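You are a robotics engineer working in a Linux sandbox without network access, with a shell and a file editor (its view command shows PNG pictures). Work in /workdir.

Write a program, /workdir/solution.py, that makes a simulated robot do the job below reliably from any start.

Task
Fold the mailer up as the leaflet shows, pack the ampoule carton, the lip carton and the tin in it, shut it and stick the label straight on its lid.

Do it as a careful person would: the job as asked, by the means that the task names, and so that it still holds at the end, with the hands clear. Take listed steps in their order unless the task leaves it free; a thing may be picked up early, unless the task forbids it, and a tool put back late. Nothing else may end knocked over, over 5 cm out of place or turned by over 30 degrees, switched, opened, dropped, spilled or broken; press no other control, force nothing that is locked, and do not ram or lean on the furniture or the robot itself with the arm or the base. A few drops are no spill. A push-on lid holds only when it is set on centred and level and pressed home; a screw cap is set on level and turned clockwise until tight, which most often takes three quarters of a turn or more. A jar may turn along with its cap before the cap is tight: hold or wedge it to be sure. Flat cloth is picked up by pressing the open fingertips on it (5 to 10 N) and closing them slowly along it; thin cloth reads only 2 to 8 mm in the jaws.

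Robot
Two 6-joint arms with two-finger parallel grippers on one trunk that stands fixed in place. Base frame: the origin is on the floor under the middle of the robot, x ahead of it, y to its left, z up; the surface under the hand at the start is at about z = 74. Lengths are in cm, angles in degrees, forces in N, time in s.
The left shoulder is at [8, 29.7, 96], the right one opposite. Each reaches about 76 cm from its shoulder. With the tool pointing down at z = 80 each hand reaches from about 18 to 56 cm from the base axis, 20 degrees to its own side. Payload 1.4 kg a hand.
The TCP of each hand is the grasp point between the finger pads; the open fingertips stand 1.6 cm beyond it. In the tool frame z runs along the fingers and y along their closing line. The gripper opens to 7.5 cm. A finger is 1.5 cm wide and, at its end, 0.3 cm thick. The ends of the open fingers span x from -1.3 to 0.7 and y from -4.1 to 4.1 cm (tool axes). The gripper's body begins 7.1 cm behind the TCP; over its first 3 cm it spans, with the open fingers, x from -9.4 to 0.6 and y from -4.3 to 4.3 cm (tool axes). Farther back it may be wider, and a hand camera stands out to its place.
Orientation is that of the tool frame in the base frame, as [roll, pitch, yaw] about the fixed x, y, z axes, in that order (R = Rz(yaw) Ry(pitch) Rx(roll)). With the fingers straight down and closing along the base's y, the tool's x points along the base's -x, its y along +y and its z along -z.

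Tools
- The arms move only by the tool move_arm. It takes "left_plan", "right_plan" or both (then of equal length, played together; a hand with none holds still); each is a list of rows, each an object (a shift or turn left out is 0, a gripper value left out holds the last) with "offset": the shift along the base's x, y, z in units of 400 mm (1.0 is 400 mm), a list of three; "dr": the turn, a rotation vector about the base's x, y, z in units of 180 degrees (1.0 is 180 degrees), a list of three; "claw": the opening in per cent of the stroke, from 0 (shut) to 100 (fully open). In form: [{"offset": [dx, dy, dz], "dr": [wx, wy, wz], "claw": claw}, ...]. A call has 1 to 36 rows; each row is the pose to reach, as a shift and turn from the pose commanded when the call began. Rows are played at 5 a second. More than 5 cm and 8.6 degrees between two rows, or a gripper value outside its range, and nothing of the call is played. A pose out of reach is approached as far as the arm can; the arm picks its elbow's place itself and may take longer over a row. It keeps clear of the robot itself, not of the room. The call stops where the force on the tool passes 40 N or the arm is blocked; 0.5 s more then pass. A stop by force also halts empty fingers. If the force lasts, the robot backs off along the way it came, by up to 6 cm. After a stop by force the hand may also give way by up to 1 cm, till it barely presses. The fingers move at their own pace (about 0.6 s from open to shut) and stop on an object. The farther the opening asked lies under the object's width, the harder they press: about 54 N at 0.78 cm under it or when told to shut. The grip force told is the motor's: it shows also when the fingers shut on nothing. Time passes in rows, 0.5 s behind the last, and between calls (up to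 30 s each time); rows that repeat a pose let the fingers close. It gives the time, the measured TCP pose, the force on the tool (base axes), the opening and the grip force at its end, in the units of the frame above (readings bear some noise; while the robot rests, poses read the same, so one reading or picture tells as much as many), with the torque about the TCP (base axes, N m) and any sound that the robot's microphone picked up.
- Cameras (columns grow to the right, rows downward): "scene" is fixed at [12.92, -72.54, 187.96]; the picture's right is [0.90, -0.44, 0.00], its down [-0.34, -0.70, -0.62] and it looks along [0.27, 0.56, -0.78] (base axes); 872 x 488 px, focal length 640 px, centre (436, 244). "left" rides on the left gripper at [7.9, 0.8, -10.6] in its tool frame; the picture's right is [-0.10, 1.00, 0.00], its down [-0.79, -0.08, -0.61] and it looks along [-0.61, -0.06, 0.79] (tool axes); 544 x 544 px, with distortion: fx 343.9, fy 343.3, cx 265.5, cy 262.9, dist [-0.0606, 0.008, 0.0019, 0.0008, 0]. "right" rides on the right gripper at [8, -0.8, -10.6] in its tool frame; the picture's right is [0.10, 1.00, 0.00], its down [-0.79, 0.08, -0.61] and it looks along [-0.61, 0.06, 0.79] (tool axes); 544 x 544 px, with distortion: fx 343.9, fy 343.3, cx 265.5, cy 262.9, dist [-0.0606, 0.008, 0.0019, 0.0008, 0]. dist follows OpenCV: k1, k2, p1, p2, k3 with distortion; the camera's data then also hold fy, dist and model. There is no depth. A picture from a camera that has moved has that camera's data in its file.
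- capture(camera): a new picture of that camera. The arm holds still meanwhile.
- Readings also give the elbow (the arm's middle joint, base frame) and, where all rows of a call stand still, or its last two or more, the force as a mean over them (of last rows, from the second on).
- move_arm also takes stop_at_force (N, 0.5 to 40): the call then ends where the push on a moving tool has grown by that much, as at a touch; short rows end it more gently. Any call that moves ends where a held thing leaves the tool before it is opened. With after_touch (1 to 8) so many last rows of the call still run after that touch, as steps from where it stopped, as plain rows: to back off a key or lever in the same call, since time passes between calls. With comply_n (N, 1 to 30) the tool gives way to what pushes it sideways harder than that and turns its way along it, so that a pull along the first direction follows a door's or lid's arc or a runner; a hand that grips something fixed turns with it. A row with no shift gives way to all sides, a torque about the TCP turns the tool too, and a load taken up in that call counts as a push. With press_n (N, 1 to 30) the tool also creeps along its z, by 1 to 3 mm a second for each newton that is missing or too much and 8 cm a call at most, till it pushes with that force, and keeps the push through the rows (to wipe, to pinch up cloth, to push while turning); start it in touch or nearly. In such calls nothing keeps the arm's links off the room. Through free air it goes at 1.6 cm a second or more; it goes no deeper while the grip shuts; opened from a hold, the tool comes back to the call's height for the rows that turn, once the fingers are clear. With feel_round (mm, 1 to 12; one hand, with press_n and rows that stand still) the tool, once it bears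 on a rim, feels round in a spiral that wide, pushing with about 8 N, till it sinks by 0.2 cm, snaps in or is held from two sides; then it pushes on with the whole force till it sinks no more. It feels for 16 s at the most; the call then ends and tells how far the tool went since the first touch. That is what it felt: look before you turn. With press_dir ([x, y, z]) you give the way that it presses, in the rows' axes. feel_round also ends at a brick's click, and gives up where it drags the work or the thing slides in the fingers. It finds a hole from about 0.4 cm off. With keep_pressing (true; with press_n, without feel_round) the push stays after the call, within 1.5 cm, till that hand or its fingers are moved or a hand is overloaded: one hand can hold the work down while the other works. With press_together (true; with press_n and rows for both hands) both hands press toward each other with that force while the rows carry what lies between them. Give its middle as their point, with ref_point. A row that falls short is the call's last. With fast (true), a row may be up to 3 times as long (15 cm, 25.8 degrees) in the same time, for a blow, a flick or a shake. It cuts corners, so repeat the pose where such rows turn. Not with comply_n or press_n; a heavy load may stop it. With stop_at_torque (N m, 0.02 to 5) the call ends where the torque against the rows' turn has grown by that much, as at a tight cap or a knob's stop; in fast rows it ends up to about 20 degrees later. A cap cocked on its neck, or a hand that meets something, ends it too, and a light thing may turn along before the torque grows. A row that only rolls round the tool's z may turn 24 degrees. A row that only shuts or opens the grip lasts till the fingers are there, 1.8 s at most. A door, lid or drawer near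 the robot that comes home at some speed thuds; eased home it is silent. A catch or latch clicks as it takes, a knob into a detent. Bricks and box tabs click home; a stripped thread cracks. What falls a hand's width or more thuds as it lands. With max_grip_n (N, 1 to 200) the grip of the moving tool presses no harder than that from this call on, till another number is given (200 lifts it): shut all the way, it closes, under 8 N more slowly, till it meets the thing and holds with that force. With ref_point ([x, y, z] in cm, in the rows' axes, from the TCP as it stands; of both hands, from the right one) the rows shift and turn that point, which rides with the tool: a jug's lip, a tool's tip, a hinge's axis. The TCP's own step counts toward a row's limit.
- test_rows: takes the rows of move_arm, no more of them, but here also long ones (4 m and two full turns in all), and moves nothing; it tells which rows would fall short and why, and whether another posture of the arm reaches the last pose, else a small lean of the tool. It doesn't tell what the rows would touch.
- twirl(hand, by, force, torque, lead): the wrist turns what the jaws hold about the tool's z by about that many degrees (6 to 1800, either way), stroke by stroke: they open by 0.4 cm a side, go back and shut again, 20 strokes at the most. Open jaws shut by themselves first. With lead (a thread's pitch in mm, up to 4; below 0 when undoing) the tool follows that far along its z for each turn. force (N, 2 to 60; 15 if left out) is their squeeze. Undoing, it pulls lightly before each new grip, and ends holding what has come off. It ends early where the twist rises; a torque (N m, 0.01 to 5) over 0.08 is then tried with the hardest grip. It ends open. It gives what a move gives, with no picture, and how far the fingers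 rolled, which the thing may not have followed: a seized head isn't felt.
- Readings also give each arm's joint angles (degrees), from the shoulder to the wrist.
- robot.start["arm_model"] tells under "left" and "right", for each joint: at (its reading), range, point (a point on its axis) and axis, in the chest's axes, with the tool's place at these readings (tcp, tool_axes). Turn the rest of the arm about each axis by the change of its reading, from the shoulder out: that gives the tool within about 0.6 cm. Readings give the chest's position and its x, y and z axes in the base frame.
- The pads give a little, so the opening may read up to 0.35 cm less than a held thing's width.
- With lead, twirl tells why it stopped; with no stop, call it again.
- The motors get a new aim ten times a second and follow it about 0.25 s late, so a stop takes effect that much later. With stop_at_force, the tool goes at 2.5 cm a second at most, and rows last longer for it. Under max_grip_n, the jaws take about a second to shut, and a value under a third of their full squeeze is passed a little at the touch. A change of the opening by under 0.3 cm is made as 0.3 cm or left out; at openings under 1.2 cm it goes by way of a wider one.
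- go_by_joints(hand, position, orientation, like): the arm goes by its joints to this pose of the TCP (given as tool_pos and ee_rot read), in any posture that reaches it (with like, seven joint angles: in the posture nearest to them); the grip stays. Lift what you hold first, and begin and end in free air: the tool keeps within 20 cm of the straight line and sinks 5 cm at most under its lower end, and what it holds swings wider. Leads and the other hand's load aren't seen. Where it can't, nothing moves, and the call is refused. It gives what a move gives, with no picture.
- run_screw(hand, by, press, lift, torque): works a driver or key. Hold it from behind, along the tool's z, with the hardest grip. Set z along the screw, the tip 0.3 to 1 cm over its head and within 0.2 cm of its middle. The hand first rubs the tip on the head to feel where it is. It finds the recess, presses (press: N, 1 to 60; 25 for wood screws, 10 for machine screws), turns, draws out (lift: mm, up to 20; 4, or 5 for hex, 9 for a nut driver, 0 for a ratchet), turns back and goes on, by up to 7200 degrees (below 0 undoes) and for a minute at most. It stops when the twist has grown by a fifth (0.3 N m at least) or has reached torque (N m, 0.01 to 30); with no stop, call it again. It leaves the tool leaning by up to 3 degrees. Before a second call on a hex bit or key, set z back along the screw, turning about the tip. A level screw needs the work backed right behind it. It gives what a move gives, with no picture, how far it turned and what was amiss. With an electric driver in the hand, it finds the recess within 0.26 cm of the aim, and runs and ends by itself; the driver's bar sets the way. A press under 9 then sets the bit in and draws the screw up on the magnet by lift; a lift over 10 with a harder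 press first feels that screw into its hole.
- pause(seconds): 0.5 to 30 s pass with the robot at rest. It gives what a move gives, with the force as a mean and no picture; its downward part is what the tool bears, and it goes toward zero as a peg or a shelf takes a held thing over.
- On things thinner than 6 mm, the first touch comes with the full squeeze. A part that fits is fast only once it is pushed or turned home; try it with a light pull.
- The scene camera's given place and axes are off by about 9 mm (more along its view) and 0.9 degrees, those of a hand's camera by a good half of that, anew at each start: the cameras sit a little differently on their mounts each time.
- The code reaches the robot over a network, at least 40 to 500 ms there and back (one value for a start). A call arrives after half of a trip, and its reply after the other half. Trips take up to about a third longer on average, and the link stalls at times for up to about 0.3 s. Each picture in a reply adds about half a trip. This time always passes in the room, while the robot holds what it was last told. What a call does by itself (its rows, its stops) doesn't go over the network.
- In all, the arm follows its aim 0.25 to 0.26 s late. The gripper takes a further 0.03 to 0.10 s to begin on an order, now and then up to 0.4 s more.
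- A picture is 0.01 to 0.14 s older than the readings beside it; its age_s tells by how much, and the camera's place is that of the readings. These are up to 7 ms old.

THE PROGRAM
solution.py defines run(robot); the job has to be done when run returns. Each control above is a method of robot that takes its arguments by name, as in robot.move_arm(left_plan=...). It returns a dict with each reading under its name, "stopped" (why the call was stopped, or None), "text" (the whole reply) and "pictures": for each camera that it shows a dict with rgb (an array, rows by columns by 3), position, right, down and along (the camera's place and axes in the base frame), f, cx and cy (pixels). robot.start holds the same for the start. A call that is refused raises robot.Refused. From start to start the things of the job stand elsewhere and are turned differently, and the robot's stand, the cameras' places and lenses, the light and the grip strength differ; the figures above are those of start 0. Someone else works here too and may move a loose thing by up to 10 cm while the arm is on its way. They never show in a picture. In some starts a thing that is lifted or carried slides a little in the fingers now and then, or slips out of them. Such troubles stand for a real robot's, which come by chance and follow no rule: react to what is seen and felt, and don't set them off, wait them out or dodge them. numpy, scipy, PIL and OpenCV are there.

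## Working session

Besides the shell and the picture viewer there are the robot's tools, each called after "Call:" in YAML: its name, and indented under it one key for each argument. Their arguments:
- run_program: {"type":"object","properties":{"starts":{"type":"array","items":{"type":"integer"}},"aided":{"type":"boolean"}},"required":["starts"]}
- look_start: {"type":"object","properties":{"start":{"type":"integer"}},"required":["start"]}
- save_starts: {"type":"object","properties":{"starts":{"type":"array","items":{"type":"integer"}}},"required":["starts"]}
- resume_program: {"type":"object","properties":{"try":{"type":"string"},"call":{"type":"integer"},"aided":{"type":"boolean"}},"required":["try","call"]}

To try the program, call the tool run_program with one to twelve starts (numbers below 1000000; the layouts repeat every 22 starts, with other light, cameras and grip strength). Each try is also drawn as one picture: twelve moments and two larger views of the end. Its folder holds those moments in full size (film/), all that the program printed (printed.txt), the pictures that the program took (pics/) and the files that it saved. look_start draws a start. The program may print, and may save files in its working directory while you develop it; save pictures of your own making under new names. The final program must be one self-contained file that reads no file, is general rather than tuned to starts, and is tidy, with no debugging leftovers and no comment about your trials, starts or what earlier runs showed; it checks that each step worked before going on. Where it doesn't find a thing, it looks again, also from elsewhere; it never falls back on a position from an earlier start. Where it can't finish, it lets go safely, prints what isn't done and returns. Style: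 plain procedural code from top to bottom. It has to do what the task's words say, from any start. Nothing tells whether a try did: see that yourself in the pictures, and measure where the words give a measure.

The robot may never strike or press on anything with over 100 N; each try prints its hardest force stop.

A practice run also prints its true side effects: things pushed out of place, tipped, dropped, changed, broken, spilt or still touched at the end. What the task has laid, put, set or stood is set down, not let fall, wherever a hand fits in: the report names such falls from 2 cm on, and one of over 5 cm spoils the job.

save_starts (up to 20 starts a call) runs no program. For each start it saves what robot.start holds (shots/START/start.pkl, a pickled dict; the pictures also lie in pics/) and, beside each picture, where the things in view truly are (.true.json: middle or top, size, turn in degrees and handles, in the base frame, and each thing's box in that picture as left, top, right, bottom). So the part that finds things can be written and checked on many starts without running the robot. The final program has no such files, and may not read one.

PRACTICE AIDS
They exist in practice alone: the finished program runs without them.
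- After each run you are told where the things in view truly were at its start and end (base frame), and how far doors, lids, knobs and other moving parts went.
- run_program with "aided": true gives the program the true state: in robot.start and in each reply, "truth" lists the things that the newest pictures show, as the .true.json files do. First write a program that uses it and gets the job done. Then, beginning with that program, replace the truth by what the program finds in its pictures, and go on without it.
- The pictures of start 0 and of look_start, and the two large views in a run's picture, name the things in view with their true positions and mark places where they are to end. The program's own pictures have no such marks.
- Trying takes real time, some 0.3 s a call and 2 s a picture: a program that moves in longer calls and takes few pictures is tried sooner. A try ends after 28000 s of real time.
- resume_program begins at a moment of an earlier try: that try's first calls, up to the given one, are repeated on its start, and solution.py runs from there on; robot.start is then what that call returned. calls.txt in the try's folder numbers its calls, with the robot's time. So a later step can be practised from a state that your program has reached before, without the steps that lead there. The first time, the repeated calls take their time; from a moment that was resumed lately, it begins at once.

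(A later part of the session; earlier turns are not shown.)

```bash
cd /workdir; cat src/60_label.py src/70_run.py dev/aid.py dev/box.py dev/mk dev/lg dev/vis.py
```

```text
# ---------------------------------------------------------------- the label

LABEL_U, LABEL_PINCH = 2.1, 1.3
LID_TOP = WALL + CARD


def at_label(pose, height, hold, tilt, gap, ahead=0.0, back=0.0):
    """A waypoint of the right hand that pinches the label's near end by its faces. The hold is the hand's yaw and spin."""
    R = about(X, -tilt) @ tool(0, 90, -hold[0], hold[1])
    level = R[:, 2] * (1, 1, 0)
    tip = np.array([1.7 * cos_sin(hold[0])[1], LABEL_PINCH - LABEL_HALF[1] + ahead, height]) - back * level / length(level)
    return at('right', tip, R, gap, pose=pose)


def label_taking_ways(hold, tilt):
    return [at_label(S.places['label'], FEEDER_TOP + up, hold, tilt, gap, back=back)
            for gap, back, up in ((4, 4, 0.5), (4, 0, 0.3), (0, 0, 0.3), (0, 0, 6))]


def label_laying_ways(pose, hold, tilt):
    """The label's far edge meets the lid first, and the fingers come down in an arc about it."""
    def way(angle, gap=0.0, back=0.0, up=0.0):
        c, s = np.multiply(cos_sin(angle), 2 * LABEL_HALF[1] - LABEL_PINCH)
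        return at_label(pose, LID_TOP + s + up, hold, tilt, gap, 2 * LABEL_HALF[1] - LABEL_PINCH - c, back)
    return SimpleNamespace(over=[way(tilt + 5, up=4), way(tilt + 5, up=1.3)], down=[way(angle) for angle in np.linspace(tilt + 5, 7, 6)],
                           leave=[way(7, 1), way(7, 1, 3), way(7, 1, 3, 6)])


def label_place():
    return np.array([*placed(S.mailer, (LABEL_U, 0, 0))[:2], S.mailer[2]])


def plan_label():
    """The hold, and the hand's tilt for taking and for laying, that are the least trouble."""
    at_feeder, at_box = obstacles(without=['label', 'feeder']), obstacles(without=['lid', 'label'])
    options = []
    for hold in product((0, 20, -20, 40, -40), (90, -90)):
        take = min((trouble('right', label_taking_ways(hold, tilt), at_feeder, None) + 0.15 * max(tilt, 22), tilt) for tilt in (15, 22, 30, 40))
        lay = min((trouble('right', joined(label_laying_ways(label_place(), hold, tilt)), at_box, None) + 0.08 * tilt, tilt) for tilt in (30, 40, 50))
        options.append((take[0] + lay[0] + 0.03 * abs(hold[0]), hold, take[1], lay[1]))
    log('label', min(options))
    return min(options)[1:]


def on_label(u, v, R, up=0.0, force=0.0):
    return at('left', (-u, v, LID_TOP + dip(R) + up), R, 0, (0, 0, -force), pose=label_place())


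def stick_label():
    hold, take, lay = plan_label()
    park('left')
    travel('right', label_taking_ways(hold, take)[0])
    look('right')
    ways = label_taking_ways(hold, take)
    stroke('right', ways[:2])
    stroke('right', ways[2:3], settle=3)
    stroke('right', ways[3:], carrying=True)
    del S.places['label']
    ways = label_laying_ways(label_place(), hold, lay)
    travel('right', ways.over[0], carrying=True)
    stroke('right', ways.over[1:], carrying=True)

    def make(lean, yaw):
        R = tool(lean, 0, yaw, 90)
        return [on_label(-5, 2.5, R, 7), on_label(0, 2.5, R, 2.5), on_label(0, 2.5, R, 0.5), on_label(0, 2.5, R, 0, 6)]
    chosen = choose('left', make, obstacles(without=['lid']), swept('right', ways.down + ways.leave), lean=(25, 35, 45, 55), yaw=(0, -15, -30))
    travel('left', make(**chosen)[0])
    look('left')
    stroke('right', label_laying_ways(label_place(), hold, lay).down, cm=0.6)
    stroke('left', make(**chosen)[1:])
    stroke('right', label_laying_ways(label_place(), hold, lay).leave, cm=0.6)
    park('right')
    R = tool(chosen['lean'], 0, chosen['yaw'], 90)
    dabs = ((0.8, 0), (0.1, 0), (0, 7), (0, 7), (0.1, 0), (0.8, 0))
    spots = product((0, -2, 2), np.linspace(3.3, -3.3, 6))
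    stroke('left', [on_label(0, 2.5, R, 0.8)] + [on_label(u, v, R, *dab) for u, v in spots for dab in dabs])
    let_go('left')
    look('left')


# ---------------------------------------------------------------- the job

def set_up(robot):
    S.robot, S.reply, S.clicks, S.label_there = robot, robot.start, 0, True
    S.aim, S.sent, S.lead, S.places, S.unsure, S.latched, S.packed = {}, {}, {}, {}, [], [], []
    S.error, S.mount, S.cast, S.load = ({hand: value for hand in HANDS} for value in (NO_ERROR, np.zeros(3), np.zeros(2), NO_LOAD))
    S.doubt = np.diag(np.r_[ARM_SPREAD, ARM_SPREAD, MOVED] ** 2)
    S.mailer, S.folds, S.clutter = np.zeros(3), dict.fromkeys(NAMES[1:], 0.0), np.zeros((0, 3))
    for hand in HANDS:
        start_from_reading(hand, S.reply[hand + '_finger_gap'])


def back_off():
    """Both hands stop pushing, open a little and draw back along their fingers."""
    for hand in HANDS:
        start_from_reading(hand, S.sent[hand].gap)
    S.load = dict.fromkeys(HANDS, NO_LOAD)
    move({hand: [S.aim[hand]._replace(gap=min(reading(hand).gap + 1.8, FULL_GAP))] for hand in HANDS}, settle=3, max_grip_n=200)
    for hand in HANDS:
        here = S.aim[hand]
        if here.p[2] < TABLE + 18:
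            for back in (9, 6, 3):
                ways = [shifted(here, -back * here.R[:, 2]), shifted(here, 3 * Z - back * here.R[:, 2])]
                if limit_margin(loaded_joints(hand, ways)[0]) > -1:
                    move({hand: ways}, cm=2)
                    break


def fold_next():
    """Takes the next step of folding the box. Tells whether there was one left."""
    if 'left' not in S.latched:
        if S.folds['front wall'] < 74:
            fold_front_wall()
        elif S.folds['right front ear'] < 68:
            fold_front_ear('right')
        elif S.folds['left front ear'] < 68:
            fold_front_ear('left')
        elif edge_height('left inner wall') < 2.5:
            lay_straight(S.edge + 5)
            lift_side_flap('left')
        elif S.folds['left back ear'] < 72:
            fold_back_ear('left')
        elif S.folds['right back ear'] < 72:
            fold_back_ear('right')
        else:
            roll_left_side()
    elif 'right' not in S.latched:
        goal = room_for_right_side()
        if length((goal - S.mailer) * (1, 1, 0.4)) > 3:
            slide_box('left', goal)
        elif edge_height('right inner wall') < 2.5:
            lift_side_flap('right')
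        else:
            roll_right_side()
    else:
        return False
    return True


def see_through(take_step, most):
    """Takes steps until none is left. After one that fails, the hands let go and the table is looked over anew."""
    trouble_met = 'it took too many steps'
    for _ in range(most):
        try:
            if not take_step():
                return
        except (Failed, S.robot.Refused) as failure:
            trouble_met = str(failure)
            print(f'Trying again, as {failure}.')
            back_off()
            survey(S.unsure)
    raise Failed(trouble_met)


# ================================================================ development aids
import builtins, pickle, json, base64, sys, time
np.set_printoptions(precision=2, suppress=True, linewidth=200)
T = {}; QS = []
DRY = __name__ == '__main__'
def log(*a):
    if DRY: builtins.print(*a)
    else:
        with open('log.txt', 'a') as f: builtins.print(*a, file=f)
def note(r):
    for t in r.get('truth') or []: T[t['name']] = t
def short(n): return ''.join(w[0] if w not in ('wing', 'top') else w[0].upper() for w in n.split())
def angles(r):
    d = {t['name'].replace('mailer ', ''): t for t in r.get('truth') or []}
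    m = d.get('mailer')
    return (f"{m['centre'][0]},{m['centre'][1]},{m['yaw']:.0f} t{m.get('tilt')} " if m else '') + ' '.join(short(n) + ':%.0f' % t['now'] for n, t in sorted(d.items()) if 'now' in t and abs(t['now']) > 1.5)
class Spy:
    def __init__(self, robot): self.r = robot; self.start = robot.start; self.n = 0; self.Refused = robot.Refused; self.looks = []
    def move_arm(self, **kw):
        r = self.r.move_arm(**kw); self.n += 1; note(r)
        extra = [l for l in r['text'].split('\n') if l and not l.startswith(('left_', 'right_', 'left joints allow', 'right joints allow', 'time_s', 'chest', 'truth', 'stops so'))]
        if extra or r['stopped']: log('   TEXT', (r['stopped'] or '')[:75], [e[:150] for e in extra if not e.startswith('stopped')], r['left_ft_force'], r['right_ft_force'])
        return r
    def capture(self, camera):
        r = self.r.capture(camera=camera); self.n += 1; note(r)
        if VERBOSE: log(f'#{self.n + BASE} cap {camera[0]}', angles(r))
        self.looks.append(dict(call=self.n + BASE, camera=camera, truth=dict(T), fresh=[t['name'] for t in r.get('truth') or []], state=state(('room', 'clutter')), reply={k: v for k, v in S.reply.items() if k not in ('pictures', 'truth')}))
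        if not DRY: pickle.dump(self.looks, open('looks.pkl', 'wb'))
        return r
    def __getattr__(self, k): return getattr(self.r, k)
def state(skip=()): return pickle.loads(pickle.dumps({k: (v if k not in ('aim', 'sent') else {h: tuple(w) for h, w in v.items()}) for k, v in vars(S).items() if k not in ('robot', 'reply', *skip)}))
def checkpoint(name):
    log(f'== {name} t={S.reply["time_s"]}')
    if not DRY: pickle.dump((S.robot.n + BASE, state(), T), open(f'cp_{name}.pkl', 'wb'))
def why(arm, cloud, other):
    c = arm.centres[:arm.real]; d, i = cloud.query(c); d = d - arm.radii; r, b = np.unravel_index(d.argmin(), d.shape)
    loc = (cloud.data[i[r, b]] - placed(S.mailer, np.zeros(3))) @ about(Z, S.mailer[2])
    out = 'cloud %.1f ball %d row %d/%d at %s' % (d.min(), b, r, arm.real, loc.round(0))
    out += ' table %.1f' % (c[..., 2] - TABLE - arm.radii)[:, :len(ARM_BALLS)].min()
    out += ' beam %.1f' % (np.hypot(np.maximum(arm.centres[:, 5:, 0] - BEAM[0], 0), np.maximum(arm.centres[:, 5:, 2] - BEAM[1], 0)) - arm.radii[5:]).min()
    if other is not None: out += ' arm %.1f' % min((length(arm.centres[:, :, None] - o[None, None]) - arm.radii[:, None] - other.radii).min() for o in other.centres)
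    return out
_move, _choose = move, choose
def move(plans, *a, **k):
    ok = _move(plans, *a, **k)
    f = sys._getframe(1); names = []
    while f and len(names) < 2:
        if f.f_code.co_name not in ('stroke', 'grip', 'together'): names.append(f'{f.f_code.co_name}:{f.f_lineno}')
        f = f.f_back
    if VERBOSE and not DRY and (VERBOSE > 1 or not names[0].startswith(('travel', 'let_go')) or not ok):
        B = about(Z, S.mailer[2])
        for h, w in list(plans.items())[:1 if names[0].startswith(('lead_round', 'pinch_fold')) else 2]:
            f1 = lambda v: ' '.join('%.1f' % x for x in v)
            log(f'#{S.robot.n + BASE} {names[0].split(":")[0]} {h[0]} tip {f1(tip_on_mailer(h))} err {f1((as_true(h, reading(h)).p - w[-1].p) @ B * (OUTWARD[h], 1, 1))} F {" ".join("%.0f" % x for x in np.array(S.reply[h + "_ft_force"]) @ B * (OUTWARD[h], 1, 1))} g{S.reply[h + "_finger_gap"]} |', angles(S.reply))
    return ok
def choose(hand, make, cloud, other, **choices):
    t = time.time(); c = _choose(hand, make, cloud, other, **choices); ways = make(**c); arm = swept(hand, ways)
    cost = trouble(hand, ways, cloud, other)
    if cost > 3 or (DRY and '-v' in sys.argv):
        log('  choose', sys._getframe(1).f_code.co_name, hand[0], {k: (v if np.ndim(v) < 2 else [i for i, x in enumerate(choices[k]) if x is v][0]) for k, v in c.items()},
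            'cost %.1f margin %.0f q3 %.0f strain %.0f room %.1f (%.1fs)' % (cost, limit_margin(arm.q), arm.q[:, 2].min(), arm.strain, room_for(arm, cloud, other).min(), time.time() - t), why(arm, cloud, other) if room_for(arm, cloud, other).min() < 1 else '')
    return c
_stroke = stroke
def stroke(hand, ways, *a, **k):
    if sys._getframe(1).f_code.co_name == 'travel':
        arm = swept(hand, [S.aim[hand]._replace(push=np.zeros(3)), *ways]); room = room_for(arm, obstacles(), standing(OTHER[hand])).min()
        if room < 1: log('  TRAVEL', hand, sys._getframe(2).f_code.co_name, 'room %.1f margin %.0f' % (room, limit_margin(arm.q)), why(arm, obstacles(), standing(OTHER[hand])))
    return _stroke(hand, ways, *a, **k)
def pose_of(t): return np.array([t['centre'][0], t['centre'][1], t['yaw']])
def true_folds(): return {n[7:].replace('lid wing', 'wing'): t['now'] for n, t in T.items() if 'now' in t and n.startswith('mailer ')}
_learn = learn
def learn(fit):
    ok = _learn(fit); tf = true_folds(); st = dict(zip(NAMES[1:], fit.state[9:]))
    line = '   fit %s %s sh %.2f st %.2f n%d cam %.1f %.1f' % (fit.view.hand[0], 'ok' if ok else 'BAD', fit.share, fit.stray, len(fit.view.edges), length(fit.state[:3]), length(fit.state[3:6]))
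    line += ' M %.1f %.1f %.0f' % tuple(fit.state[6:9])
    if 'mailer' in T: d = fit.state[6:9] - pose_of(T['mailer']); line += ' (d %.1f %.1f %.1f)' % (d[0], d[1], wrap(d[2]))
    line += ''.join(' %s:%.0f%s' % (short(n), st[n], '/%.0f' % tf[n] if n in tf else '') for n in st if n in fit.guessed or abs(st[n] - tf.get(n, st[n])) > 12)
    if VERBOSE or not ok: log(line)
    return ok
class Dry:
    Refused = RuntimeError
    def __init__(self, start):
        self.start = pickle.load(open(f'/workdir/shots/{start}/start.pkl', 'rb')); self.time = 0; self.pics = 0
        self.start['truth'] = sum((json.load(open(f'/workdir/shots/{start}/pics/000_{c}.true.json'))['things'] for c in ('scene', 'left', 'right')), [])
        self.s = {k: v for k, v in self.start.items() if k != 'truth'}; self.s['text'] = ''
    def move_arm(self, **kw):
        for h in HANDS:
            for r in kw.get(h + '_plan', [])[-1:]:
                self.s[h + '_tool_pos'] = np.array(self.s[h + '_tool_pos']) + 40 * np.array(r['offset'])
                self.s[h + '_ee_rot'] = Rotation.from_matrix(turned(180 * np.array(r['dr'])) @ Rotation.from_euler('xyz', self.s[h + '_ee_rot'], degrees=True).as_matrix()).as_euler('xyz', degrees=True)
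                self.s[h + '_finger_gap'] = r['claw'] * 0.075; n = len(kw[h + '_plan'])
        self.s['time_s'] = round(self.s['time_s'] + 0.8 + 0.2 * n, 1)
        return dict(self.s)
    def capture(self, camera): return dict(self.s)
def begin(robot):
    global BASE
    _set_up(robot); S.robot = Spy(robot); note(robot.start); S.done = []
    if RESUME:
        BASE, st, t = pickle.loads(base64.b64decode(RESUME)); T.update(t)
        for k, v in st.items(): setattr(S, k, v if k not in ('aim', 'sent') else {h: Way(*w) for h, w in v.items()})
        if not DRY: note(robot.start)
        else:
            for h, w in S.sent.items(): robot.s.update({h + '_tool_pos': w.p - FINGERTIP * w.R[:, 2], h + '_ee_rot': Rotation.from_matrix(w.R).as_euler('xyz', degrees=True)})
_set_up, set_up = set_up, begin
def print(*a):
    log('PRINT', *a)
    if not DRY: builtins.print(*a)
    else: raise SystemExit
def tracked(f):
    def g(*a, **k):
        name = '_'.join([f.__name__] + [x for x in a if isinstance(x, str)]).replace(' ', '_')
        if DRY and '-v' in sys.argv: log('>', name, S.mailer)
        if not DRY and sys._getframe(1).f_code.co_name.endswith('_next'): checkpoint('%03d_%s' % (S.robot.n + BASE, name))
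        if name == STOP: raise Stop
        return f(*a, **k)
    return g
class Stop(Exception): pass
STOP = None
for n in 'fold_front_wall fold_front_ear lift_side_flap fold_back_ear roll_left_side roll_right_side slide_box pack fold_lid_flaps shut_lid stick_label lay_straight'.split(): globals()[n] = tracked(globals()[n])
if DRY:
    def look(hand, guesses=None, spread=None):
        S.robot.looks.append(0); S.folds.update({n: a[-1] for n, a in (guesses or {}).items()})
    def picture(hand): S.robot.looks.append(0)
    def find_mailer(views, unsure=()): return True
    def tip_on_mailer(hand): return (S.aim[hand].p - placed(S.mailer, np.zeros(3))) @ about(Z, S.mailer[2]) * (OUTWARD[hand], 1, 1)
    def true_up(hand): pass
    def pinch(hand, name, force=200): grip(hand, 0, force)
    _seat = seat_tabs
    def seat_tabs(hand, R):
        try: _seat(hand, R)
        except Failed as e:
            if 'click' not in str(e): raise
    def survey(unsure=()):
        look_from(LOOKOUTS)
        if hasattr(S, 'room'): return
        S.mailer = pose_of(T['mailer']); S.mailer[2] = wrap(S.mailer[2] + 90) - 90; L = S.places['label'] = pose_of(T['label']); S.places['feeder'] = np.r_[placed(L, (0, 4.3, 0))[:2], L[2]]; S.edge = L[0] - 24
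        tray = pose_of(T['goods tray']) if 'goods tray' in T else np.array([T['tin']['centre'][0] + 2.5, T['tin']['centre'][1], T['tin']['yaw']])
        cl = np.zeros(TABLE_CELLS.shape[:2], np.uint8)
        for pose, size in ((tray, (13.5, 30.5)), (S.places['feeder'], (12.5, 15)), (np.array([S.edge + 70, S.mailer[1], -90]), (36, 38))):
            cl |= (abs((TABLE_CELLS - placed(pose, np.zeros(3))) @ about(Z, pose[2]))[..., :2] < np.array(size) / 2).all(-1)
        S.clutter = TABLE_CELLS[cl > 0]; S.room = cv2.distanceTransform(1 - cl, cv2.DIST_L2, 5) - cv2.distanceTransform(cl, cv2.DIST_L2, 5) - 0.5 + cl
BASE, VERBOSE, RESUME = 0, 1, None
def run(robot):
    set_up(robot)
    try:
        if not RESUME: survey(); checkpoint('survey')
        see_through(fold_next, 20); checkpoint('box'); log('DONE box')
    except Failed as e: log('FAILED', e)
    except Stop: log('STOPPED')
#!/usr/bin/env python3
"""mk TEST [-r cp.pkl] [-d starts...] [-u]: builds solution.py from src + dev aids, and dry-runs it"""
import sys,glob,base64,subprocess,os
os.chdir('/workdir'); a=sys.argv[1:]
parts=sorted(glob.glob('src/*.py'))+['dev/aid.py']+[a[0]]
s=''.join(open(p).read() for p in parts)
if '-r' in a: s+='RESUME = %r\n'%base64.b64encode(open(a[a.index('-r')+1],'rb').read())
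s+='''if DRY:
    run(Dry(int(sys.argv[1]))); print('dry ok', S.reply['time_s'], 's', S.robot.n, 'calls', len(S.robot.looks), 'looks')
'''
open('solution.py','w').write(s); compile(s,'solution.py','exec')
if '-d' in a:
    for k in a[a.index('-d')+1:]:
        if not k.isdigit(): break
        r=subprocess.run(['python3','solution.py',k]+(['-v'] if '-v' in a else []),capture_output=True,text=True)
        print('--- start',k); print('\n'.join(l for l in r.stdout.split('\n') if l and ' cap ' not in l and 'CHECKP' not in l)+r.stderr[-600:])
#!/bin/bash
# lg [run-number-or-dir] [grep pattern]
cd /workdir; if [ -z "$1" ] || [ "$1" = - ]; then d=$(ls -d runs/* | tail -1); else d=$(ls -d runs/$1* | tail -1); fi; echo $d; grep -E "${2:-.}" $d/log.txt | cut -c1-200; cat $d/printed.txt | tail -8
import glob, pickle, json, sys, time
exec(''.join(open(p).read() for p in sorted(glob.glob('/workdir/src/*.py'))))
from PIL import Image
np.set_printoptions(precision=2, suppress=True, linewidth=200)
S.load = {h: NO_LOAD for h in HANDS}; S.mount = {h: np.zeros(3) for h in HANDS}; S.error = {c: NO_ERROR for c in HANDS}; S.cast = {h: np.zeros(2) for h in HANDS}
def log(*a): print(*a)
def short(n): return ''.join(w[0] if w not in ('wing', 'top') else w[0].upper() for w in n.split())
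def load_picture(path):
    d = json.load(open(path[:-4] + '.json')); d['rgb'] = np.array(Image.open(path).convert('RGB')); return d
def truth_state(T):
    m = T['mailer']; folds = {n[7:].replace('lid wing', 'wing'): t['now'] for n, t in T.items() if 'now' in t}
    return np.r_[np.zeros(6), m['centre'][:2], m['yaw'], [folds.get(n, 0) for n in NAMES[1:]]]
def looks(run):
    d = glob.glob(f'/workdir/runs/{run}*')[0]; L = pickle.load(open(d + '/looks.pkl', 'rb'))
    files = sorted(glob.glob(d + '/pics/*.png'), key=lambda f: int(f.split('/')[-1].split('_')[0]))[-len(L):]
    for l, f in zip(L, files):
        assert f.endswith(l['camera'] + '.png'), f
        l['file'] = f
    return L
def open_look(l):
    d = load_picture(l['file']); S.reply = dict(l['reply'])
    if 'left_ee_rot' not in S.reply:
        st = pickle.load(open('/workdir/shots/%d/start.pkl' % (int(l['file'].split('start')[1].split('/')[0]) % 22), 'rb'))
        for h in HANDS:
            w = Way(*l['state']['aim'][h]); p, R = w.p - FINGERTIP * w.R[:, 2], w.R
            if h == l['camera']:
                ax = lambda d: Rotation.from_matrix(np.column_stack([d['right'], d['down'], d['along']])).as_matrix()
                R0 = Rotation.from_euler('xyz', st[h + '_ee_rot'], degrees=True).as_matrix(); d0 = st['pictures'][h]
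                R = ax(d) @ ax(d0).T @ R0; p = np.array(d['position']) - R @ R0.T @ (d0['position'] - np.array(st[h + '_tool_pos']))
            S.reply.update({h + '_tool_pos': p, h + '_ee_rot': Rotation.from_matrix(R).as_euler('xyz', degrees=True), h + '_finger_gap': w.gap})
    v = view_of(l['camera'], d); add_card_marks(v); return v
def open_shot(k, camera):
    S.reply = pickle.load(open(f'/workdir/shots/{k}/start.pkl', 'rb'))
    T = {t['name']: t for c in ('scene', 'left', 'right') for t in json.load(open(f'/workdir/shots/{k}/pics/000_{c}.true.json'))['things']}
    v = view_of(camera, S.reply['pictures'][camera]); add_card_marks(v); return v, T
def draw(view, state, text='', zoom=1):
    im = np.clip(view.rgb[..., ::-1] * 1.3, 0, 255).astype(np.uint8).copy()
    im = cv2.resize(im, None, fx=zoom, fy=zoom)
    for p in view.edges: cv2.circle(im, tuple(np.round((p + .5) * zoom - .5).astype(int)), 0, (0, 255, 255), -1)
    if state is not None:
        for p in visible_rim(view, state)[0]: cv2.circle(im, tuple(np.round((p + .5) * zoom - .5).astype(int)), 1, (255, 120, 0), -1)
    if view.camera != 'scene': im = im[::-1, ::-1].copy()
    cv2.putText(im, text, (4, 22), 0, 0.7, (0, 255, 0), 2)
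    return im
def sheet(ims, cols, scale=1.0, out='/workdir/v/a.png'):
    ims = [cv2.resize(i, (int(544 * scale), int(544 * scale * i.shape[0] / i.shape[1])), interpolation=cv2.INTER_AREA) for i in ims]
    h = max(i.shape[0] for i in ims); ims = [np.pad(i, ((0, h - i.shape[0]), (0, 0), (0, 0))) for i in ims]
    ims += [ims[0] * 0] * (-len(ims) % cols)
    cv2.imwrite(out, np.vstack([np.hstack(ims[k:k + cols]) for k in range(0, len(ims), cols)]))
```

```bash
cd /workdir; ls runs | tail -15; ls runs/066_start9 | head -40; grep -n '^==' runs/066_start9/log.txt; awk '/== 215/,0' runs/066_start9/log.txt | cut -c1-220 | head -120
```

```text
054_start1
055_start1
056_start1
057_start1
058_start1
059_start1
060_start1
061_start1
062_start1
063_start19
063_start8
063_start9
064_start9
065_start9
066_start9
calls.txt
cp_012_fold_front_wall.pkl
cp_086_fold_front_ear_right.pkl
cp_109_fold_front_ear_right.pkl
cp_134_fold_front_ear_left.pkl
cp_159_lay_straight.pkl
cp_159_lift_side_flap_left.pkl
cp_181_fold_back_ear_left.pkl
cp_198_fold_back_ear_right.pkl
cp_215_roll_left_side.pkl
cp_240_roll_left_side.pkl
cp_survey.pkl
film
film.png
log.txt
looks.pkl
pics
printed.txt
solution.py
13:== survey t=18.7
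14:== 012_fold_front_wall t=18.7
98:== 086_fold_front_ear_right t=136.6
125:== 109_fold_front_ear_right t=176.5
152:== 134_fold_front_ear_left t=211.4
179:== 159_lay_straight t=242.7
180:== 159_lift_side_flap_left t=242.7
207:== 181_fold_back_ear_left t=282.2
227:== 198_fold_back_ear_right t=312.2
247:== 215_roll_left_side t=342.5
275:== 240_roll_left_side t=381.6
== 215_roll_left_side t=342.5
#218 true_up r tip 9.9 11.6 9.5 err -0.3 0.8 0.7 F -4 7 0 g4.0 | 35.5,-0.9,-91 t0 fw:84 lbe:96 lfe:93 lwT:10 rbe:96
#219 cap l 35.5,-0.9,-91 t0 fw:84 lbe:96 lfe:93 lwT:10 rbe:96
   fit l ok sh 0.56 st 0.01 n1305 cam 0.0 0.1 M 37.1 -0.6 -91 (d 1.6 0.3 0.1)
#220 hold_down l tip 5.4 -1.4 2.1 err 0.4 -0.4 -0.2 F -1 0 2 g0.0 | 35.5,-0.9,-91 t0 fw:84 lbe:96 lfe:93 lwT:10 rbe:96 rfe:92
#221 hold_down l tip 5.3 -1.6 0.4 err 0.3 -0.6 -0.0 F -0 1 11 g0.0 | 35.5,-0.9,-91 t0 fw:84 lbe:96 lfe:93 lwT:10 rbe:96 rfe:92
#222 raise_back_wall r tip 10.0 11.4 9.3 err -0.2 0.6 0.5 F -3 7 1 g4.0 | 35.5,-0.9,-91 t0 fw:84 lbe:96 lfe:93 lwT:10 rbe:96 rfe:92
#223 cap r 35.5,-0.9,-91 t0 fw:84 lbe:96 lfe:93 lwT:10 rbe:96 rfe:92
   fit r ok sh 0.59 st 0.00 n653 cam 0.0 0.1 M 38.0 -0.1 -91 (d 2.5 0.8 -0.0) bw:-0/0
PRINT Trying again, as the right hand cannot reach a place.
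#224 back_off l tip 4.3 -2.0 0.6 err -0.5 0.4 0.2 F -0 0 10 g1.78 | 35.5,-0.8,-91 t0 fw:84 lbe:96 lfe:93 lwT:10 rbe:96 rfe:92
#224 back_off r tip 10.7 10.2 8.9 err 0.2 -0.4 -0.4 F 0 -2 -2 g5.81 | 35.5,-0.8,-91 t0 fw:84 lbe:96 lfe:93 lwT:10 rbe:96 rfe:92
#225 back_off l tip 7.4 -8.5 9.3 err 2.6 -2.8 -2.5 F -0 0 -1 g1.81 | 33.5,0.3,-89 t0 fw:78 lfe:86 lwT:10 rbe:96
#227 true_up l tip 33.1 -5.6 26.4 err 0.1 -0.0 0.4 F 0 -4 -2 g7.51 | 33.5,0.3,-89 t0 fw:78 rbe:96 rfe:92
#229 true_up r tip 33.2 -4.7 26.3 err 0.2 -0.3 0.3 F 1 -5 -5 g7.51 | 33.5,0.3,-89 t0 lfe:86 liw:10 lwT:10 rfe:92
#230 cap l 33.5,0.3,-89 t0 lfe:86 liw:10 lwT:10 rfe:92
#231 cap r 33.5,0.3,-89 t0 lfe:86 liw:10 lwT:10 rfe:92
#234 true_up r tip 15.0 -5.6 26.3 err -0.0 0.1 0.3 F -1 4 4 g7.51 | 33.5,0.3,-89 t0 fw:78 lbe:96 lfe:86 liw:10 lwT:10 rfe:92
#235 cap l 33.5,0.3,-89 t0 fw:78 lbe:96 lfe:86 liw:10 lwT:10 rfe:92
#236 cap r 33.5,0.3,-89 t0 fw:78 lbe:96 lfe:86 liw:10 lwT:10 rfe:92
#239 cap l 33.5,0.3,-89 t0 lbe:96 lfe:86 liw:10 lwT:10 rbe:96 rfe:92
#240 cap r 33.5,0.3,-89 t0 lbe:96 lfe:86 liw:10 lwT:10 rbe:96 rfe:92
   fit l ok sh 0.54 st 0.01 n1072 cam 0.0 0.0 M 34.7 0.7 271 (d 1.2 0.4 0.1) bw:-1/-0 rbe:94/96
   fit r ok sh 0.53 st 0.01 n1010 cam 0.1 0.2 M 34.6 0.8 -89 (d 1.1 0.5 -0.0) bw:-1/-0 rbe:99/96
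   fit r ok sh 0.63 st 0.01 n962 cam 0.1 0.1 M 34.7 0.7 -89 (d 1.2 0.4 0.1) bw:-2/-0 rbe:97/96
   fit l ok sh 0.63 st 0.00 n864 cam 0.0 0.0 M 34.7 0.7 -89 (d 1.2 0.4 0.0) bw:-1/-0 rbe:94/96
   fit r ok sh 0.62 st 0.01 n649 cam 0.0 0.2 M 34.6 0.7 -89 (d 1.1 0.4 -0.1) bw:-1/-0 rbe:102/96
   fit l ok sh 0.62 st 0.02 n595 cam 0.0 0.1 M 34.5 0.8 -89 (d 1.0 0.5 -0.1) bw:-1/-0 rbe:102/96
== 240_roll_left_side t=381.6
  choose hold_down l {'place': (3, -1), 'lean': 20, 'forward': 10, 'yaw': 50} cost 3.6 margin 25 q3 124 strain 5 room 0.6 (0.9s) cloud 0.6 ball 29 row 4/6 at [-6. -7.  7.] table 7.4 beam 2.6 arm 2.3
#243 cap l 33.5,0.3,-89 t0 fw:78 lbe:96 lfe:86 rbe:96 rfe:92
   fit l ok sh 0.60 st 0.01 n1443 cam 0.1 0.1 M 35.0 0.5 -89 (d 1.5 0.2 0.2)
#244 hold_down l tip 2.9 -0.9 2.3 err -0.1 0.1 0.0 F -1 1 2 g0.0 | 33.5,0.3,-89 t0 fw:78 lbe:96 lfe:86 lwT:10 rbe:96 rfe:92
#245 hold_down l tip 3.1 -1.2 0.3 err 0.1 -0.2 -0.1 F 2 -4 11 g0.0 | 33.5,0.3,-89 t0 fw:78 lbe:96 lfe:86 lwT:10 rbe:96 rfe:92
#246 raise_back_wall r tip 10.2 10.8 8.8 err 0.0 -0.0 0.0 F 3 -10 -1 g4.0 | 33.5,0.3,-89 t0 fw:78 lbe:96 lfe:86 lwT:10 rbe:96 rfe:92
#247 cap r 33.5,0.3,-89 t0 fw:78 lbe:96 lfe:86 lwT:10 rbe:96 rfe:92
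   fit r ok sh 0.60 st 0.00 n647 cam 0.0 0.1 M 35.5 1.0 -89 (d 2.0 0.7 -0.1) bw:-1/-0
#248 raise_back_wall r tip 10.6 9.9 1.4 err 0.4 -0.6 -0.4 F 5 -10 1 g4.0 | 33.5,0.3,-89 t0 fw:78 lbe:96 lfe:86 rbe:96 rfe:92
#249 pinch r tip 10.1 10.3 1.5 err -0.1 -0.3 -0.3 F 1 -3 2 g0.18 | 33.5,0.2,-90 t0 fw:78 lbe:96 lfe:86 rbe:90 rfe:92
#250 raise_back_wall r tip 10.2 6.1 5.2 err -0.0 -0.2 -0.1 F 1 -1 7 g0.18 | 33.6,0.2,-89 t0 bw:64 fw:78 lbe:96 lfe:86 rbe:90 rfe:92
#251 raise_back_wall r tip 10.3 9.0 3.7 err 0.1 -0.1 -0.3 F 2 -4 0 g0.18 | 33.6,0.2,-89 t0 bw:29 fw:81 lbe:96 lfe:86 rbe:90 rfe:92
#252 raise_back_wall r tip 10.2 9.1 3.7 err 0.0 -0.0 -0.3 F 2 -4 0 g4.0 | 33.6,0.2,-89 t0 bw:25 fw:81 lbe:96 lfe:86 rbe:90 rfe:92
#253 raise_back_wall r tip 10.4 5.9 10.4 err 0.2 0.2 0.2 F -3 6 -0 g4.0 | 33.6,0.2,-89 t0 bw:25 fw:81 lbe:96 lfe:86 lwT:10 rbe:90 rfe:92
#254 raise_back_wall r tip 10.5 8.7 10.7 err 0.3 -0.2 -0.0 F 2 -7 0 g4.0 | 33.6,0.2,-89 t0 bw:25 fw:81 lbe:96 lfe:86 lwT:10 rbe:90 rfe:92
#255 cap r 33.6,0.2,-89 t0 bw:25 fw:81 lbe:96 lfe:86 lwT:10 rbe:90 rfe:92
   fit r ok sh 0.39 st 0.01 n565 cam 0.1 0.0 M 33.6 0.1 -89 (d -0.0 -0.1 0.2) bw:18/25
#256 raise_back_wall r tip 10.2 9.5 2.9 err 0.0 0.1 -0.4 F 2 -6 2 g4.0 | 33.6,0.2,-89 t0 bw:25 fw:81 lbe:96 lfe:86 rbe:90 rfe:92
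#257 pinch r tip 9.8 9.4 2.7 err -0.4 0.1 -0.5 F -0 -1 1 g0.22 | 33.7,0.0,-90 t0 bw:23 fw:81 lbe:96 lfe:86 rbe:88 rfe:92
#258 raise_back_wall r tip 10.4 3.9 3.9 err 0.2 -0.3 -0.8 F -0 2 4 g0.22 | 32.9,-0.4,-95 t3 bw:86 fw:81 lbe:96 lfe:86 rbe:84 rfe:92
#260 roll_left_side r tip 10.4 3.9 4.0 err 0.2 -0.3 -0.7 F 1 1 14 g0.22 | 32.9,-0.3,-94 t3 bw:86 fw:81 lbe:96 lfe:86 rbe:84 rfe:92
  choose roll_side l {'forward': 20} cost 14.5 margin 19 q3 128 strain 0 room 0.0 (0.0s) cloud 0.0 ball 44 row 3/21 at [-28.  -1.   2.] table 4.3 beam 0.6 arm 9.8
  TRAVEL left roll_side room -0.5 margin 25 cloud 1.9 ball 22 row 0/12 at [-9.  7. 20.] table 10.7 beam 0.6 arm 0.5
#262 cap l 32.8,-0.3,-94 t3 bw:86 liw:10 lwT:10 rbe:85 rfe:92
   fit l ok sh 0.39 st 0.03 n1010 cam 0.2 0.6 M 33.9 0.1 -93 (d 1.1 0.4 1.0) bw:86/86 lfe:78/86 lbe:102/96
#263 roll_side l tip 22.5 -0.2 1.2 err 0.2 0.5 0.2 F 4 2 -2 g0.0 | 32.8,-0.3,-94 t3 bw:86 liw:13 lwT:13 rbe:85 rfe:93
   TEXT stopped in row 28 (left hand): the held thing left the tool; the commanded  [] [0.8, -0.9, -0.5] [1.1, 1.1, 0.1]
#265 roll_side l tip 8.7 -0.1 3.8 err 0.0 0.6 0.3 F 2 1 4 g3.66 | 33.2,-0.4,-97 t2 lbe:89 lfe:89 liw:81 low:88 lwT:63 rbe:82 rfe:90
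#266 seat_tabs l tip 10.1 -0.9 0.8 err 0.2 -0.9 -0.6 F -4 3 -0 g0.85 | 33.0,-0.3,-96 t2 lbe:90 lfe:90 liw:112 low:90 lwT:68 rbe:82 rfe:91
#267 seat_tabs l tip 9.8 -0.6 3.2 err 0.1 -0.6 -0.1 F 1 -0 -4 g1.52 | 32.8,-0.2,-96 t2 lbe:90 lfe:90 liw:110 low:90 lwT:62 rbe:83 rfe:92
#268 seat_tabs l tip 10.0 -0.7 3.3 err 0.3 -0.7 -0.0 F 0 1 0 g0.85 | 32.8,-0.2,-95 t2 lbe:90 lfe:90 liw:115 low:90 lwT:65 rbe:83 rfe:92
#269 seat_tabs l tip 10.3 -0.9 2.9 err 0.3 -0.9 -0.4 F -2 1 13 g0.85 | 32.7,-0.2,-95 t2 lbe:90 lfe:90 liw:115 low:90 lwT:65 rbe:83 rfe:91
#270 seat_tabs l tip 10.3 -0.9 2.9 err 0.4 -0.9 -0.4 F -2 -1 16 g0.85 | 32.7,-0.2,-95 t2 lbe:90 lfe:90 liw:115 low:90 lwT:65 rbe:83 rfe:91
#271 seat_tabs l tip 10.4 -0.9 2.9 err 0.4 -0.9 -0.4 F -2 0 19 g0.85 | 32.7,-0.2,-95 t2 lbe:90 lfe:90 liw:115 low:90 lwT:65 rbe:82 rfe:91
#272 seat_tabs l tip 10.4 -1.1 2.8 err 0.5 -1.1 -0.5 F -1 -1 21 g0.85 | 32.7,-0.2,-95 t1 lbe:90 lfe:90 liw:115 low:90 lwT:65 rbe:82 rfe:91
   TEXT  ["left hand out of reach, approached as far as the arm can: row 1 (row 1: the arm would meet the robot's body; short by 0.8 cm and 2.0 degrees)"] [-0.6, -1.4, 21.7] [3.2, -0.5, 9.9]
#273 seat_tabs l tip 10.4 -1.0 2.8 err 0.4 -1.0 -0.5 F -1 -1 22 g0.85 | 32.7,-0.2,-95 t1 lbe:90 lfe:90 liw:115 low:90 lwT:65 rbe:82 rfe:91
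   TEXT  ["left hand out of reach, approached as far as the arm can: row 1 (row 1: the arm would meet the robot's body; short by 0.9 cm and 2.0 degrees)"] [-0.8, -1.9, 22.3] [3.8, -0.4, 9.2]
#274 seat_tabs l tip 10.4 -1.0 2.8 err 0.4 -1.0 -0.5 F -2 -1 22 g0.85 | 32.6,-0.2,-95 t1 lbe:90 lfe:90 liw:115 low:90 lwT:65 rbe:82 rfe:91
   TEXT  ["left hand out of reach, approached as far as the arm can: row 1 (row 1: the arm would meet the robot's body; short by 0.9 cm and 2.0 degrees)"] [-0.5, -0.2, 20.6] [3.0, -0.7, 10.0]
#275 seat_tabs l tip 10.4 -1.0 2.8 err 0.4 -1.0 -0.5 F -0 -0 21 g0.85 | 32.6,-0.2,-95 t1 lbe:90 lfe:90 liw:115 low:90 lwT:65 rbe:82 rfe:91
#276 seat_tabs l tip 10.2 -0.7 2.9 err 0.2 -0.7 -0.1 F 0 -6 2 g0.85 | 32.6,-0.2,-95 t1 lbe:90 lfe:90 liw:115 low:90 lwT:64 rbe:82 rfe:91
#277 seat_tabs l tip 10.0 0.7 1.7 err -0.0 0.7 0.3 F -1 2 0 g0.85 | 32.7,-0.2,-96 t1 lbe:90 lfe:90 liw:117 low:90 lwT:62 rbe:82 rfe:91
#278 seat_tabs l tip 9.5 0.9 3.8 err -0.2 0.9 0.5 F 2 -1 -4 g1.52 | 32.6,-0.2,-96 t1 lbe:90 lfe:90 liw:113 low:90 lwT:58 rbe:83 rfe:92
#279 seat_tabs l tip 9.7 1.0 3.8 err 0.1 1.0 0.5 F 2 -0 -4 g0.85 | 32.6,-0.2,-96 t1 lbe:90 lfe:90 liw:118 low:90 lwT:62 rbe:83 rfe:92
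#280 seat_tabs l tip 10.0 0.8 3.4 err 0.0 0.8 0.1 F -1 3 8 g0.85 | 32.5,-0.2,-95 t1 lbe:90 lfe:90 liw:118 low:90 lwT:62 rbe:83 rfe:91
#281 seat_tabs l tip 10.0 0.8 3.4 err 0.1 0.8 0.1 F -1 2 10 g0.85 | 32.5,-0.2,-95 t1 lbe:90 lfe:90 liw:118 low:90 lwT:62 rbe:83 rfe:91
#282 seat_tabs l tip 10.1 0.8 3.3 err 0.1 0.8 0.0 F -2 4 14 g0.85 | 32.5,-0.2,-95 t1 lbe:90 lfe:90 liw:118 low:90 lwT:62 rbe:83 rfe:91
#283 seat_tabs l tip 10.1 0.7 3.3 err 0.1 0.7 0.0 F -1 1 14 g0.85 | 32.5,-0.2,-95 t1 lbe:90 lfe:90 liw:118 low:90 lwT:62 rbe:83 rfe:91
#284 seat_tabs l tip 10.1 0.6 3.3 err 0.1 0.6 -0.0 F -3 2 16 g0.85 | 32.5,-0.2,-95 t1 lbe:90 lfe:90 liw:118 low:90 lwT:62 rbe:83 rfe:91
#285 seat_tabs l tip 10.2 0.6 3.2 err 0.2 0.6 -0.1 F -1 1 17 g0.85 | 32.4,-0.2,-95 t0 lbe:90 lfe:90 liw:118 low:90 lwT:62 rbe:83 rfe:91
#286 seat_tabs l tip 10.3 0.3 3.1 err 0.3 0.3 -0.2 F -0 1 19 g0.85 | 32.4,-0.2,-95 t0 lbe:90 lfe:90 liw:118 low:90 lwT:62 rbe:83 rfe:91
#287 seat_tabs l tip 9.9 0.8 3.4 err -0.1 0.8 -0.0 F 1 -0 -1 g0.85 | 32.4,-0.2,-95 t0 lbe:90 lfe:90 liw:118 low:90 lwT:62 rbe:83 rfe:91
#288 seat_tabs l tip 9.9 0.9 1.5 err -0.1 0.9 0.1 F -2 2 -1 g0.85 | 32.3,-0.2,-95 t0 lbe:90 lfe:90 liw:118 low:90 lwT:62 rbe:83 rfe:91
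#289 seat_tabs l tip 9.5 0.8 3.8 err -0.2 0.8 0.5 F 3 1 -4 g1.52 | 32.2,-0.2,-95 t1 lbe:90 lfe:90 liw:114 low:90 lwT:57 rbe:84 rfe:92
#290 seat_tabs l tip 9.7 0.8 3.8 err -0.0 0.8 0.5 F 1 -0 0 g0.85 | 32.2,-0.3,-95 t1 lbe:90 lfe:90 liw:119 low:90 lwT:61 rbe:84 rfe:93
#291 seat_tabs l tip 10.0 0.7 3.4 err 0.0 0.7 0.1 F -1 0 7 g0.85 | 32.1,-0.3,-95 t0 lbe:90 lfe:90 liw:119 low:90 lwT:61 rbe:83 rfe:92
#292 seat_tabs l tip 10.0 0.7 3.3 err 0.0 0.7 0.0 F 1 -3 9 g0.85 | 32.1,-0.3,-95 t0 lbe:90 lfe:90 liw:119 low:90 lwT:60 rbe:83 rfe:92
#293 seat_tabs l tip 10.0 0.7 3.3 err 0.0 0.7 0.0 F -1 -1 12 g0.85 | 32.1,-0.3,-95 t0 lbe:90 lfe:90 liw:119 low:90 lwT:60 rbe:83 rfe:92
#294 seat_tabs l tip 10.0 0.6 3.3 err 0.0 0.6 0.0 F -2 2 16 g0.85 | 32.1,-0.3,-95 t0 lbe:90 lfe:90 liw:119 low:90 lwT:60 rbe:83 rfe:92
#295 seat_tabs l tip 10.1 0.6 3.3 err 0.1 0.6 -0.0 F -1 1 17 g0.85 | 32.1,-0.3,-95 t0 lbe:90 lfe:90 liw:119 low:90 lwT:60 rbe:83 rfe:92
#296 seat_tabs l tip 10.2 0.3 3.1 err 0.2 0.3 -0.2 F -1 2 18 g0.85 | 32.1,-0.3,-95 t0 lbe:90 lfe:90 liw:119 low:90 lwT:61 rbe:83 rfe:92
   TEXT  ["left hand out of reach, approached as far as the arm can: row 1 (row 1: the arm would meet the robot's body; short by 0.3 cm and 1.0 degrees)"] [1.3, -0.8, 20.6] [2.0, -0.6, 9.2]
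#297 seat_tabs l tip 10.3 0.3 3.1 err 0.3 0.3 -0.2 F -1 1 21 g0.85 | 32.1,-0.3,-95 t0 lbe:90 lfe:90 liw:119 low:90 lwT:61 rbe:83 rfe:92
#298 seat_tabs l tip 9.9 0.8 3.4 err -0.1 0.8 -0.0 F 0 -1 1 g0.85 | 32.1,-0.3,-95 t0 lbe:90 lfe:90 liw:119 low:90 lwT:61 rbe:83 rfe:92
#299 seat_tabs l tip 9.8 1.1 2.0 err -0.2 1.1 0.6 F -2 2 0 g0.81 | 32.2,-0.4,-95 t0 lbe:90 lfe:90 liw:119 low:90 lwT:61 rbe:84 rfe:92
#300 seat_tabs l tip 9.4 1.0 3.8 err -0.3 1.0 0.5 F 2 0 -4 g1.52 | 32.1,-0.4,-95 t1 lbe:90 lfe:90 liw:114 low:90 lwT:57 rbe:84 rfe:93
#301 seat_tabs l tip 9.5 1.0 3.9 err -0.1 1.0 0.6 F 2 -0 -0 g0.89 | 32.1,-0.4,-95 t1 lbe:90 lfe:90 liw:119 low:90 lwT:60 rbe:84 rfe:93
#302 seat_tabs l tip 9.7 0.8 3.6 err -0.2 0.8 0.3 F -3 3 7 g0.89 | 32.1,-0.4,-94 t0 lbe:90 lfe:90 liw:119 low:90 lwT:61 rbe:84 rfe:93
#303 seat_tabs l tip 9.8 0.9 3.5 err -0.1 0.9 0.2 F -2 1 10 g0.89 | 32.1,-0.4,-94 t0 lbe:90 lfe:90 liw:119 low:90 lwT:61 rbe:84 rfe:93
#304 seat_tabs l tip 9.8 0.8 3.4 err -0.1 0.8 0.1 F -1 2 11 g0.89 | 32.1,-0.4,-94 t0 lbe:90 lfe:90 liw:118 low:90 lwT:61 rbe:84 rfe:93
#305 seat_tabs l tip 9.9 0.7 3.2 err -0.0 0.7 -0.1 F 1 -2 11 g0.89 | 32.1,-0.4,-94 t0 lbe:90 lfe:90 liw:118 low:90 lwT:62 rbe:84 rfe:93
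#306 seat_tabs l tip 10.0 0.7 3.1 err -0.0 0.7 -0.2 F -0 1 12 g0.89 | 32.1,-0.4,-94 t0 lbe:90 lfe:90 liw:118 low:90 lwT:62 rbe:84 rfe:93
#307 seat_tabs l tip 10.0 0.6 2.9 err -0.0 0.6 -0.4 F -1 1 13 g0.89 | 32.1,-0.4,-94 t0 lbe:90 lfe:90 liw:116 low:90 lwT:64 rbe:84 rfe:93
#308 seat_tabs l tip 10.0 0.4 2.5 err 0.0 0.4 -0.8 F -1 3 13 g0.89 | 32.1,-0.4,-94 t0 lbe:90 lfe:90 liw:116 low:90 lwT:64 rbe:84 rfe:93
#309 seat_tabs l tip 9.8 0.8 2.6 err -0.2 0.8 -0.1 F 1 -3 -0 g0.81 | 32.1,-0.4,-94 t0 lbe:90 lfe:90 liw:116 low:90 lwT:64 rbe:84 rfe:93
PRINT Trying again, as the tabs of the left wall did not click home.
#310 back_off l tip 9.7 0.8 2.7 err -0.1 -0.1 0.1 F -2 -0 -2 g2.63 | 31.4,-0.3,-98 t0 lbe:89 lfe:90 liw:110 low:90 lwT:58 rbe:84 rfe:95
#310 back_off r tip 10.7 3.5 2.8 err 0.4 -0.5 -0.8 F -0 2 8 g2.0 | 31.4,-0.3,-98 t0 lbe:89 lfe:90 liw:110 low:90 lwT:58 rbe:84 rfe:95
#311 back_off l tip 9.7 -2.5 14.5 err -0.1 -0.0 0.5 F 1 -0 -3 g2.63 | 30.9,0.0,-97 t0 bw:42 lfe:90 liw:68 lwT:35 rbe:84 rfe:93
   TEXT  ["right hand out of reach, approached as far as the arm can: row 3 (row 3: the arm would meet the robot's body; short by 2.1 cm and 0.0 degrees)"] [0.9, -0.4, -1.9] [7.3, 0.3, -7.9]
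#312 back_off r tip 12.2 -1.0 2.4 err 1.2 3.0 -8.2 F -1 7 -8 g2.0 | 27.1,-1.2,-101 t0 bw:42 lbe:80 liw:68 lwT:35 rbe:84 rfe:92
  TRAVEL right arrive room -1.8 margin 4 cloud -0.4 ball 49 row 5/19 at [14.  6. 14.] table 0.1 beam -1.8 arm 33.0
   TEXT  ["right hand out of reach, approached as far as the arm can: row 1 (row 1: the arm would meet the robot's body; short by 0.6 cm and 1.0 degrees)"] [-0.5, -0.6, -2.3] [-1.6, 1.1, -3.3]
   TEXT  ["right hand out of reach, approached as far as the arm can: row 1 (row 1: the arm would meet the robot's body; short by 4.9 cm and 7.0 degrees)"] [-0.1, 0.2, -1.8] [0.2, -0.4, -2.6]
#315 true_up r tip 13.3 -0.7 1.5 err -19.9 -1.5 -24.5 F 0 0 -3 g7.51 | 27.0,-1.6,-101 t0 bw:41 fw:90 lbe:80 rbe:80 rfe:90
FAILED a hand was stopped on its way
```

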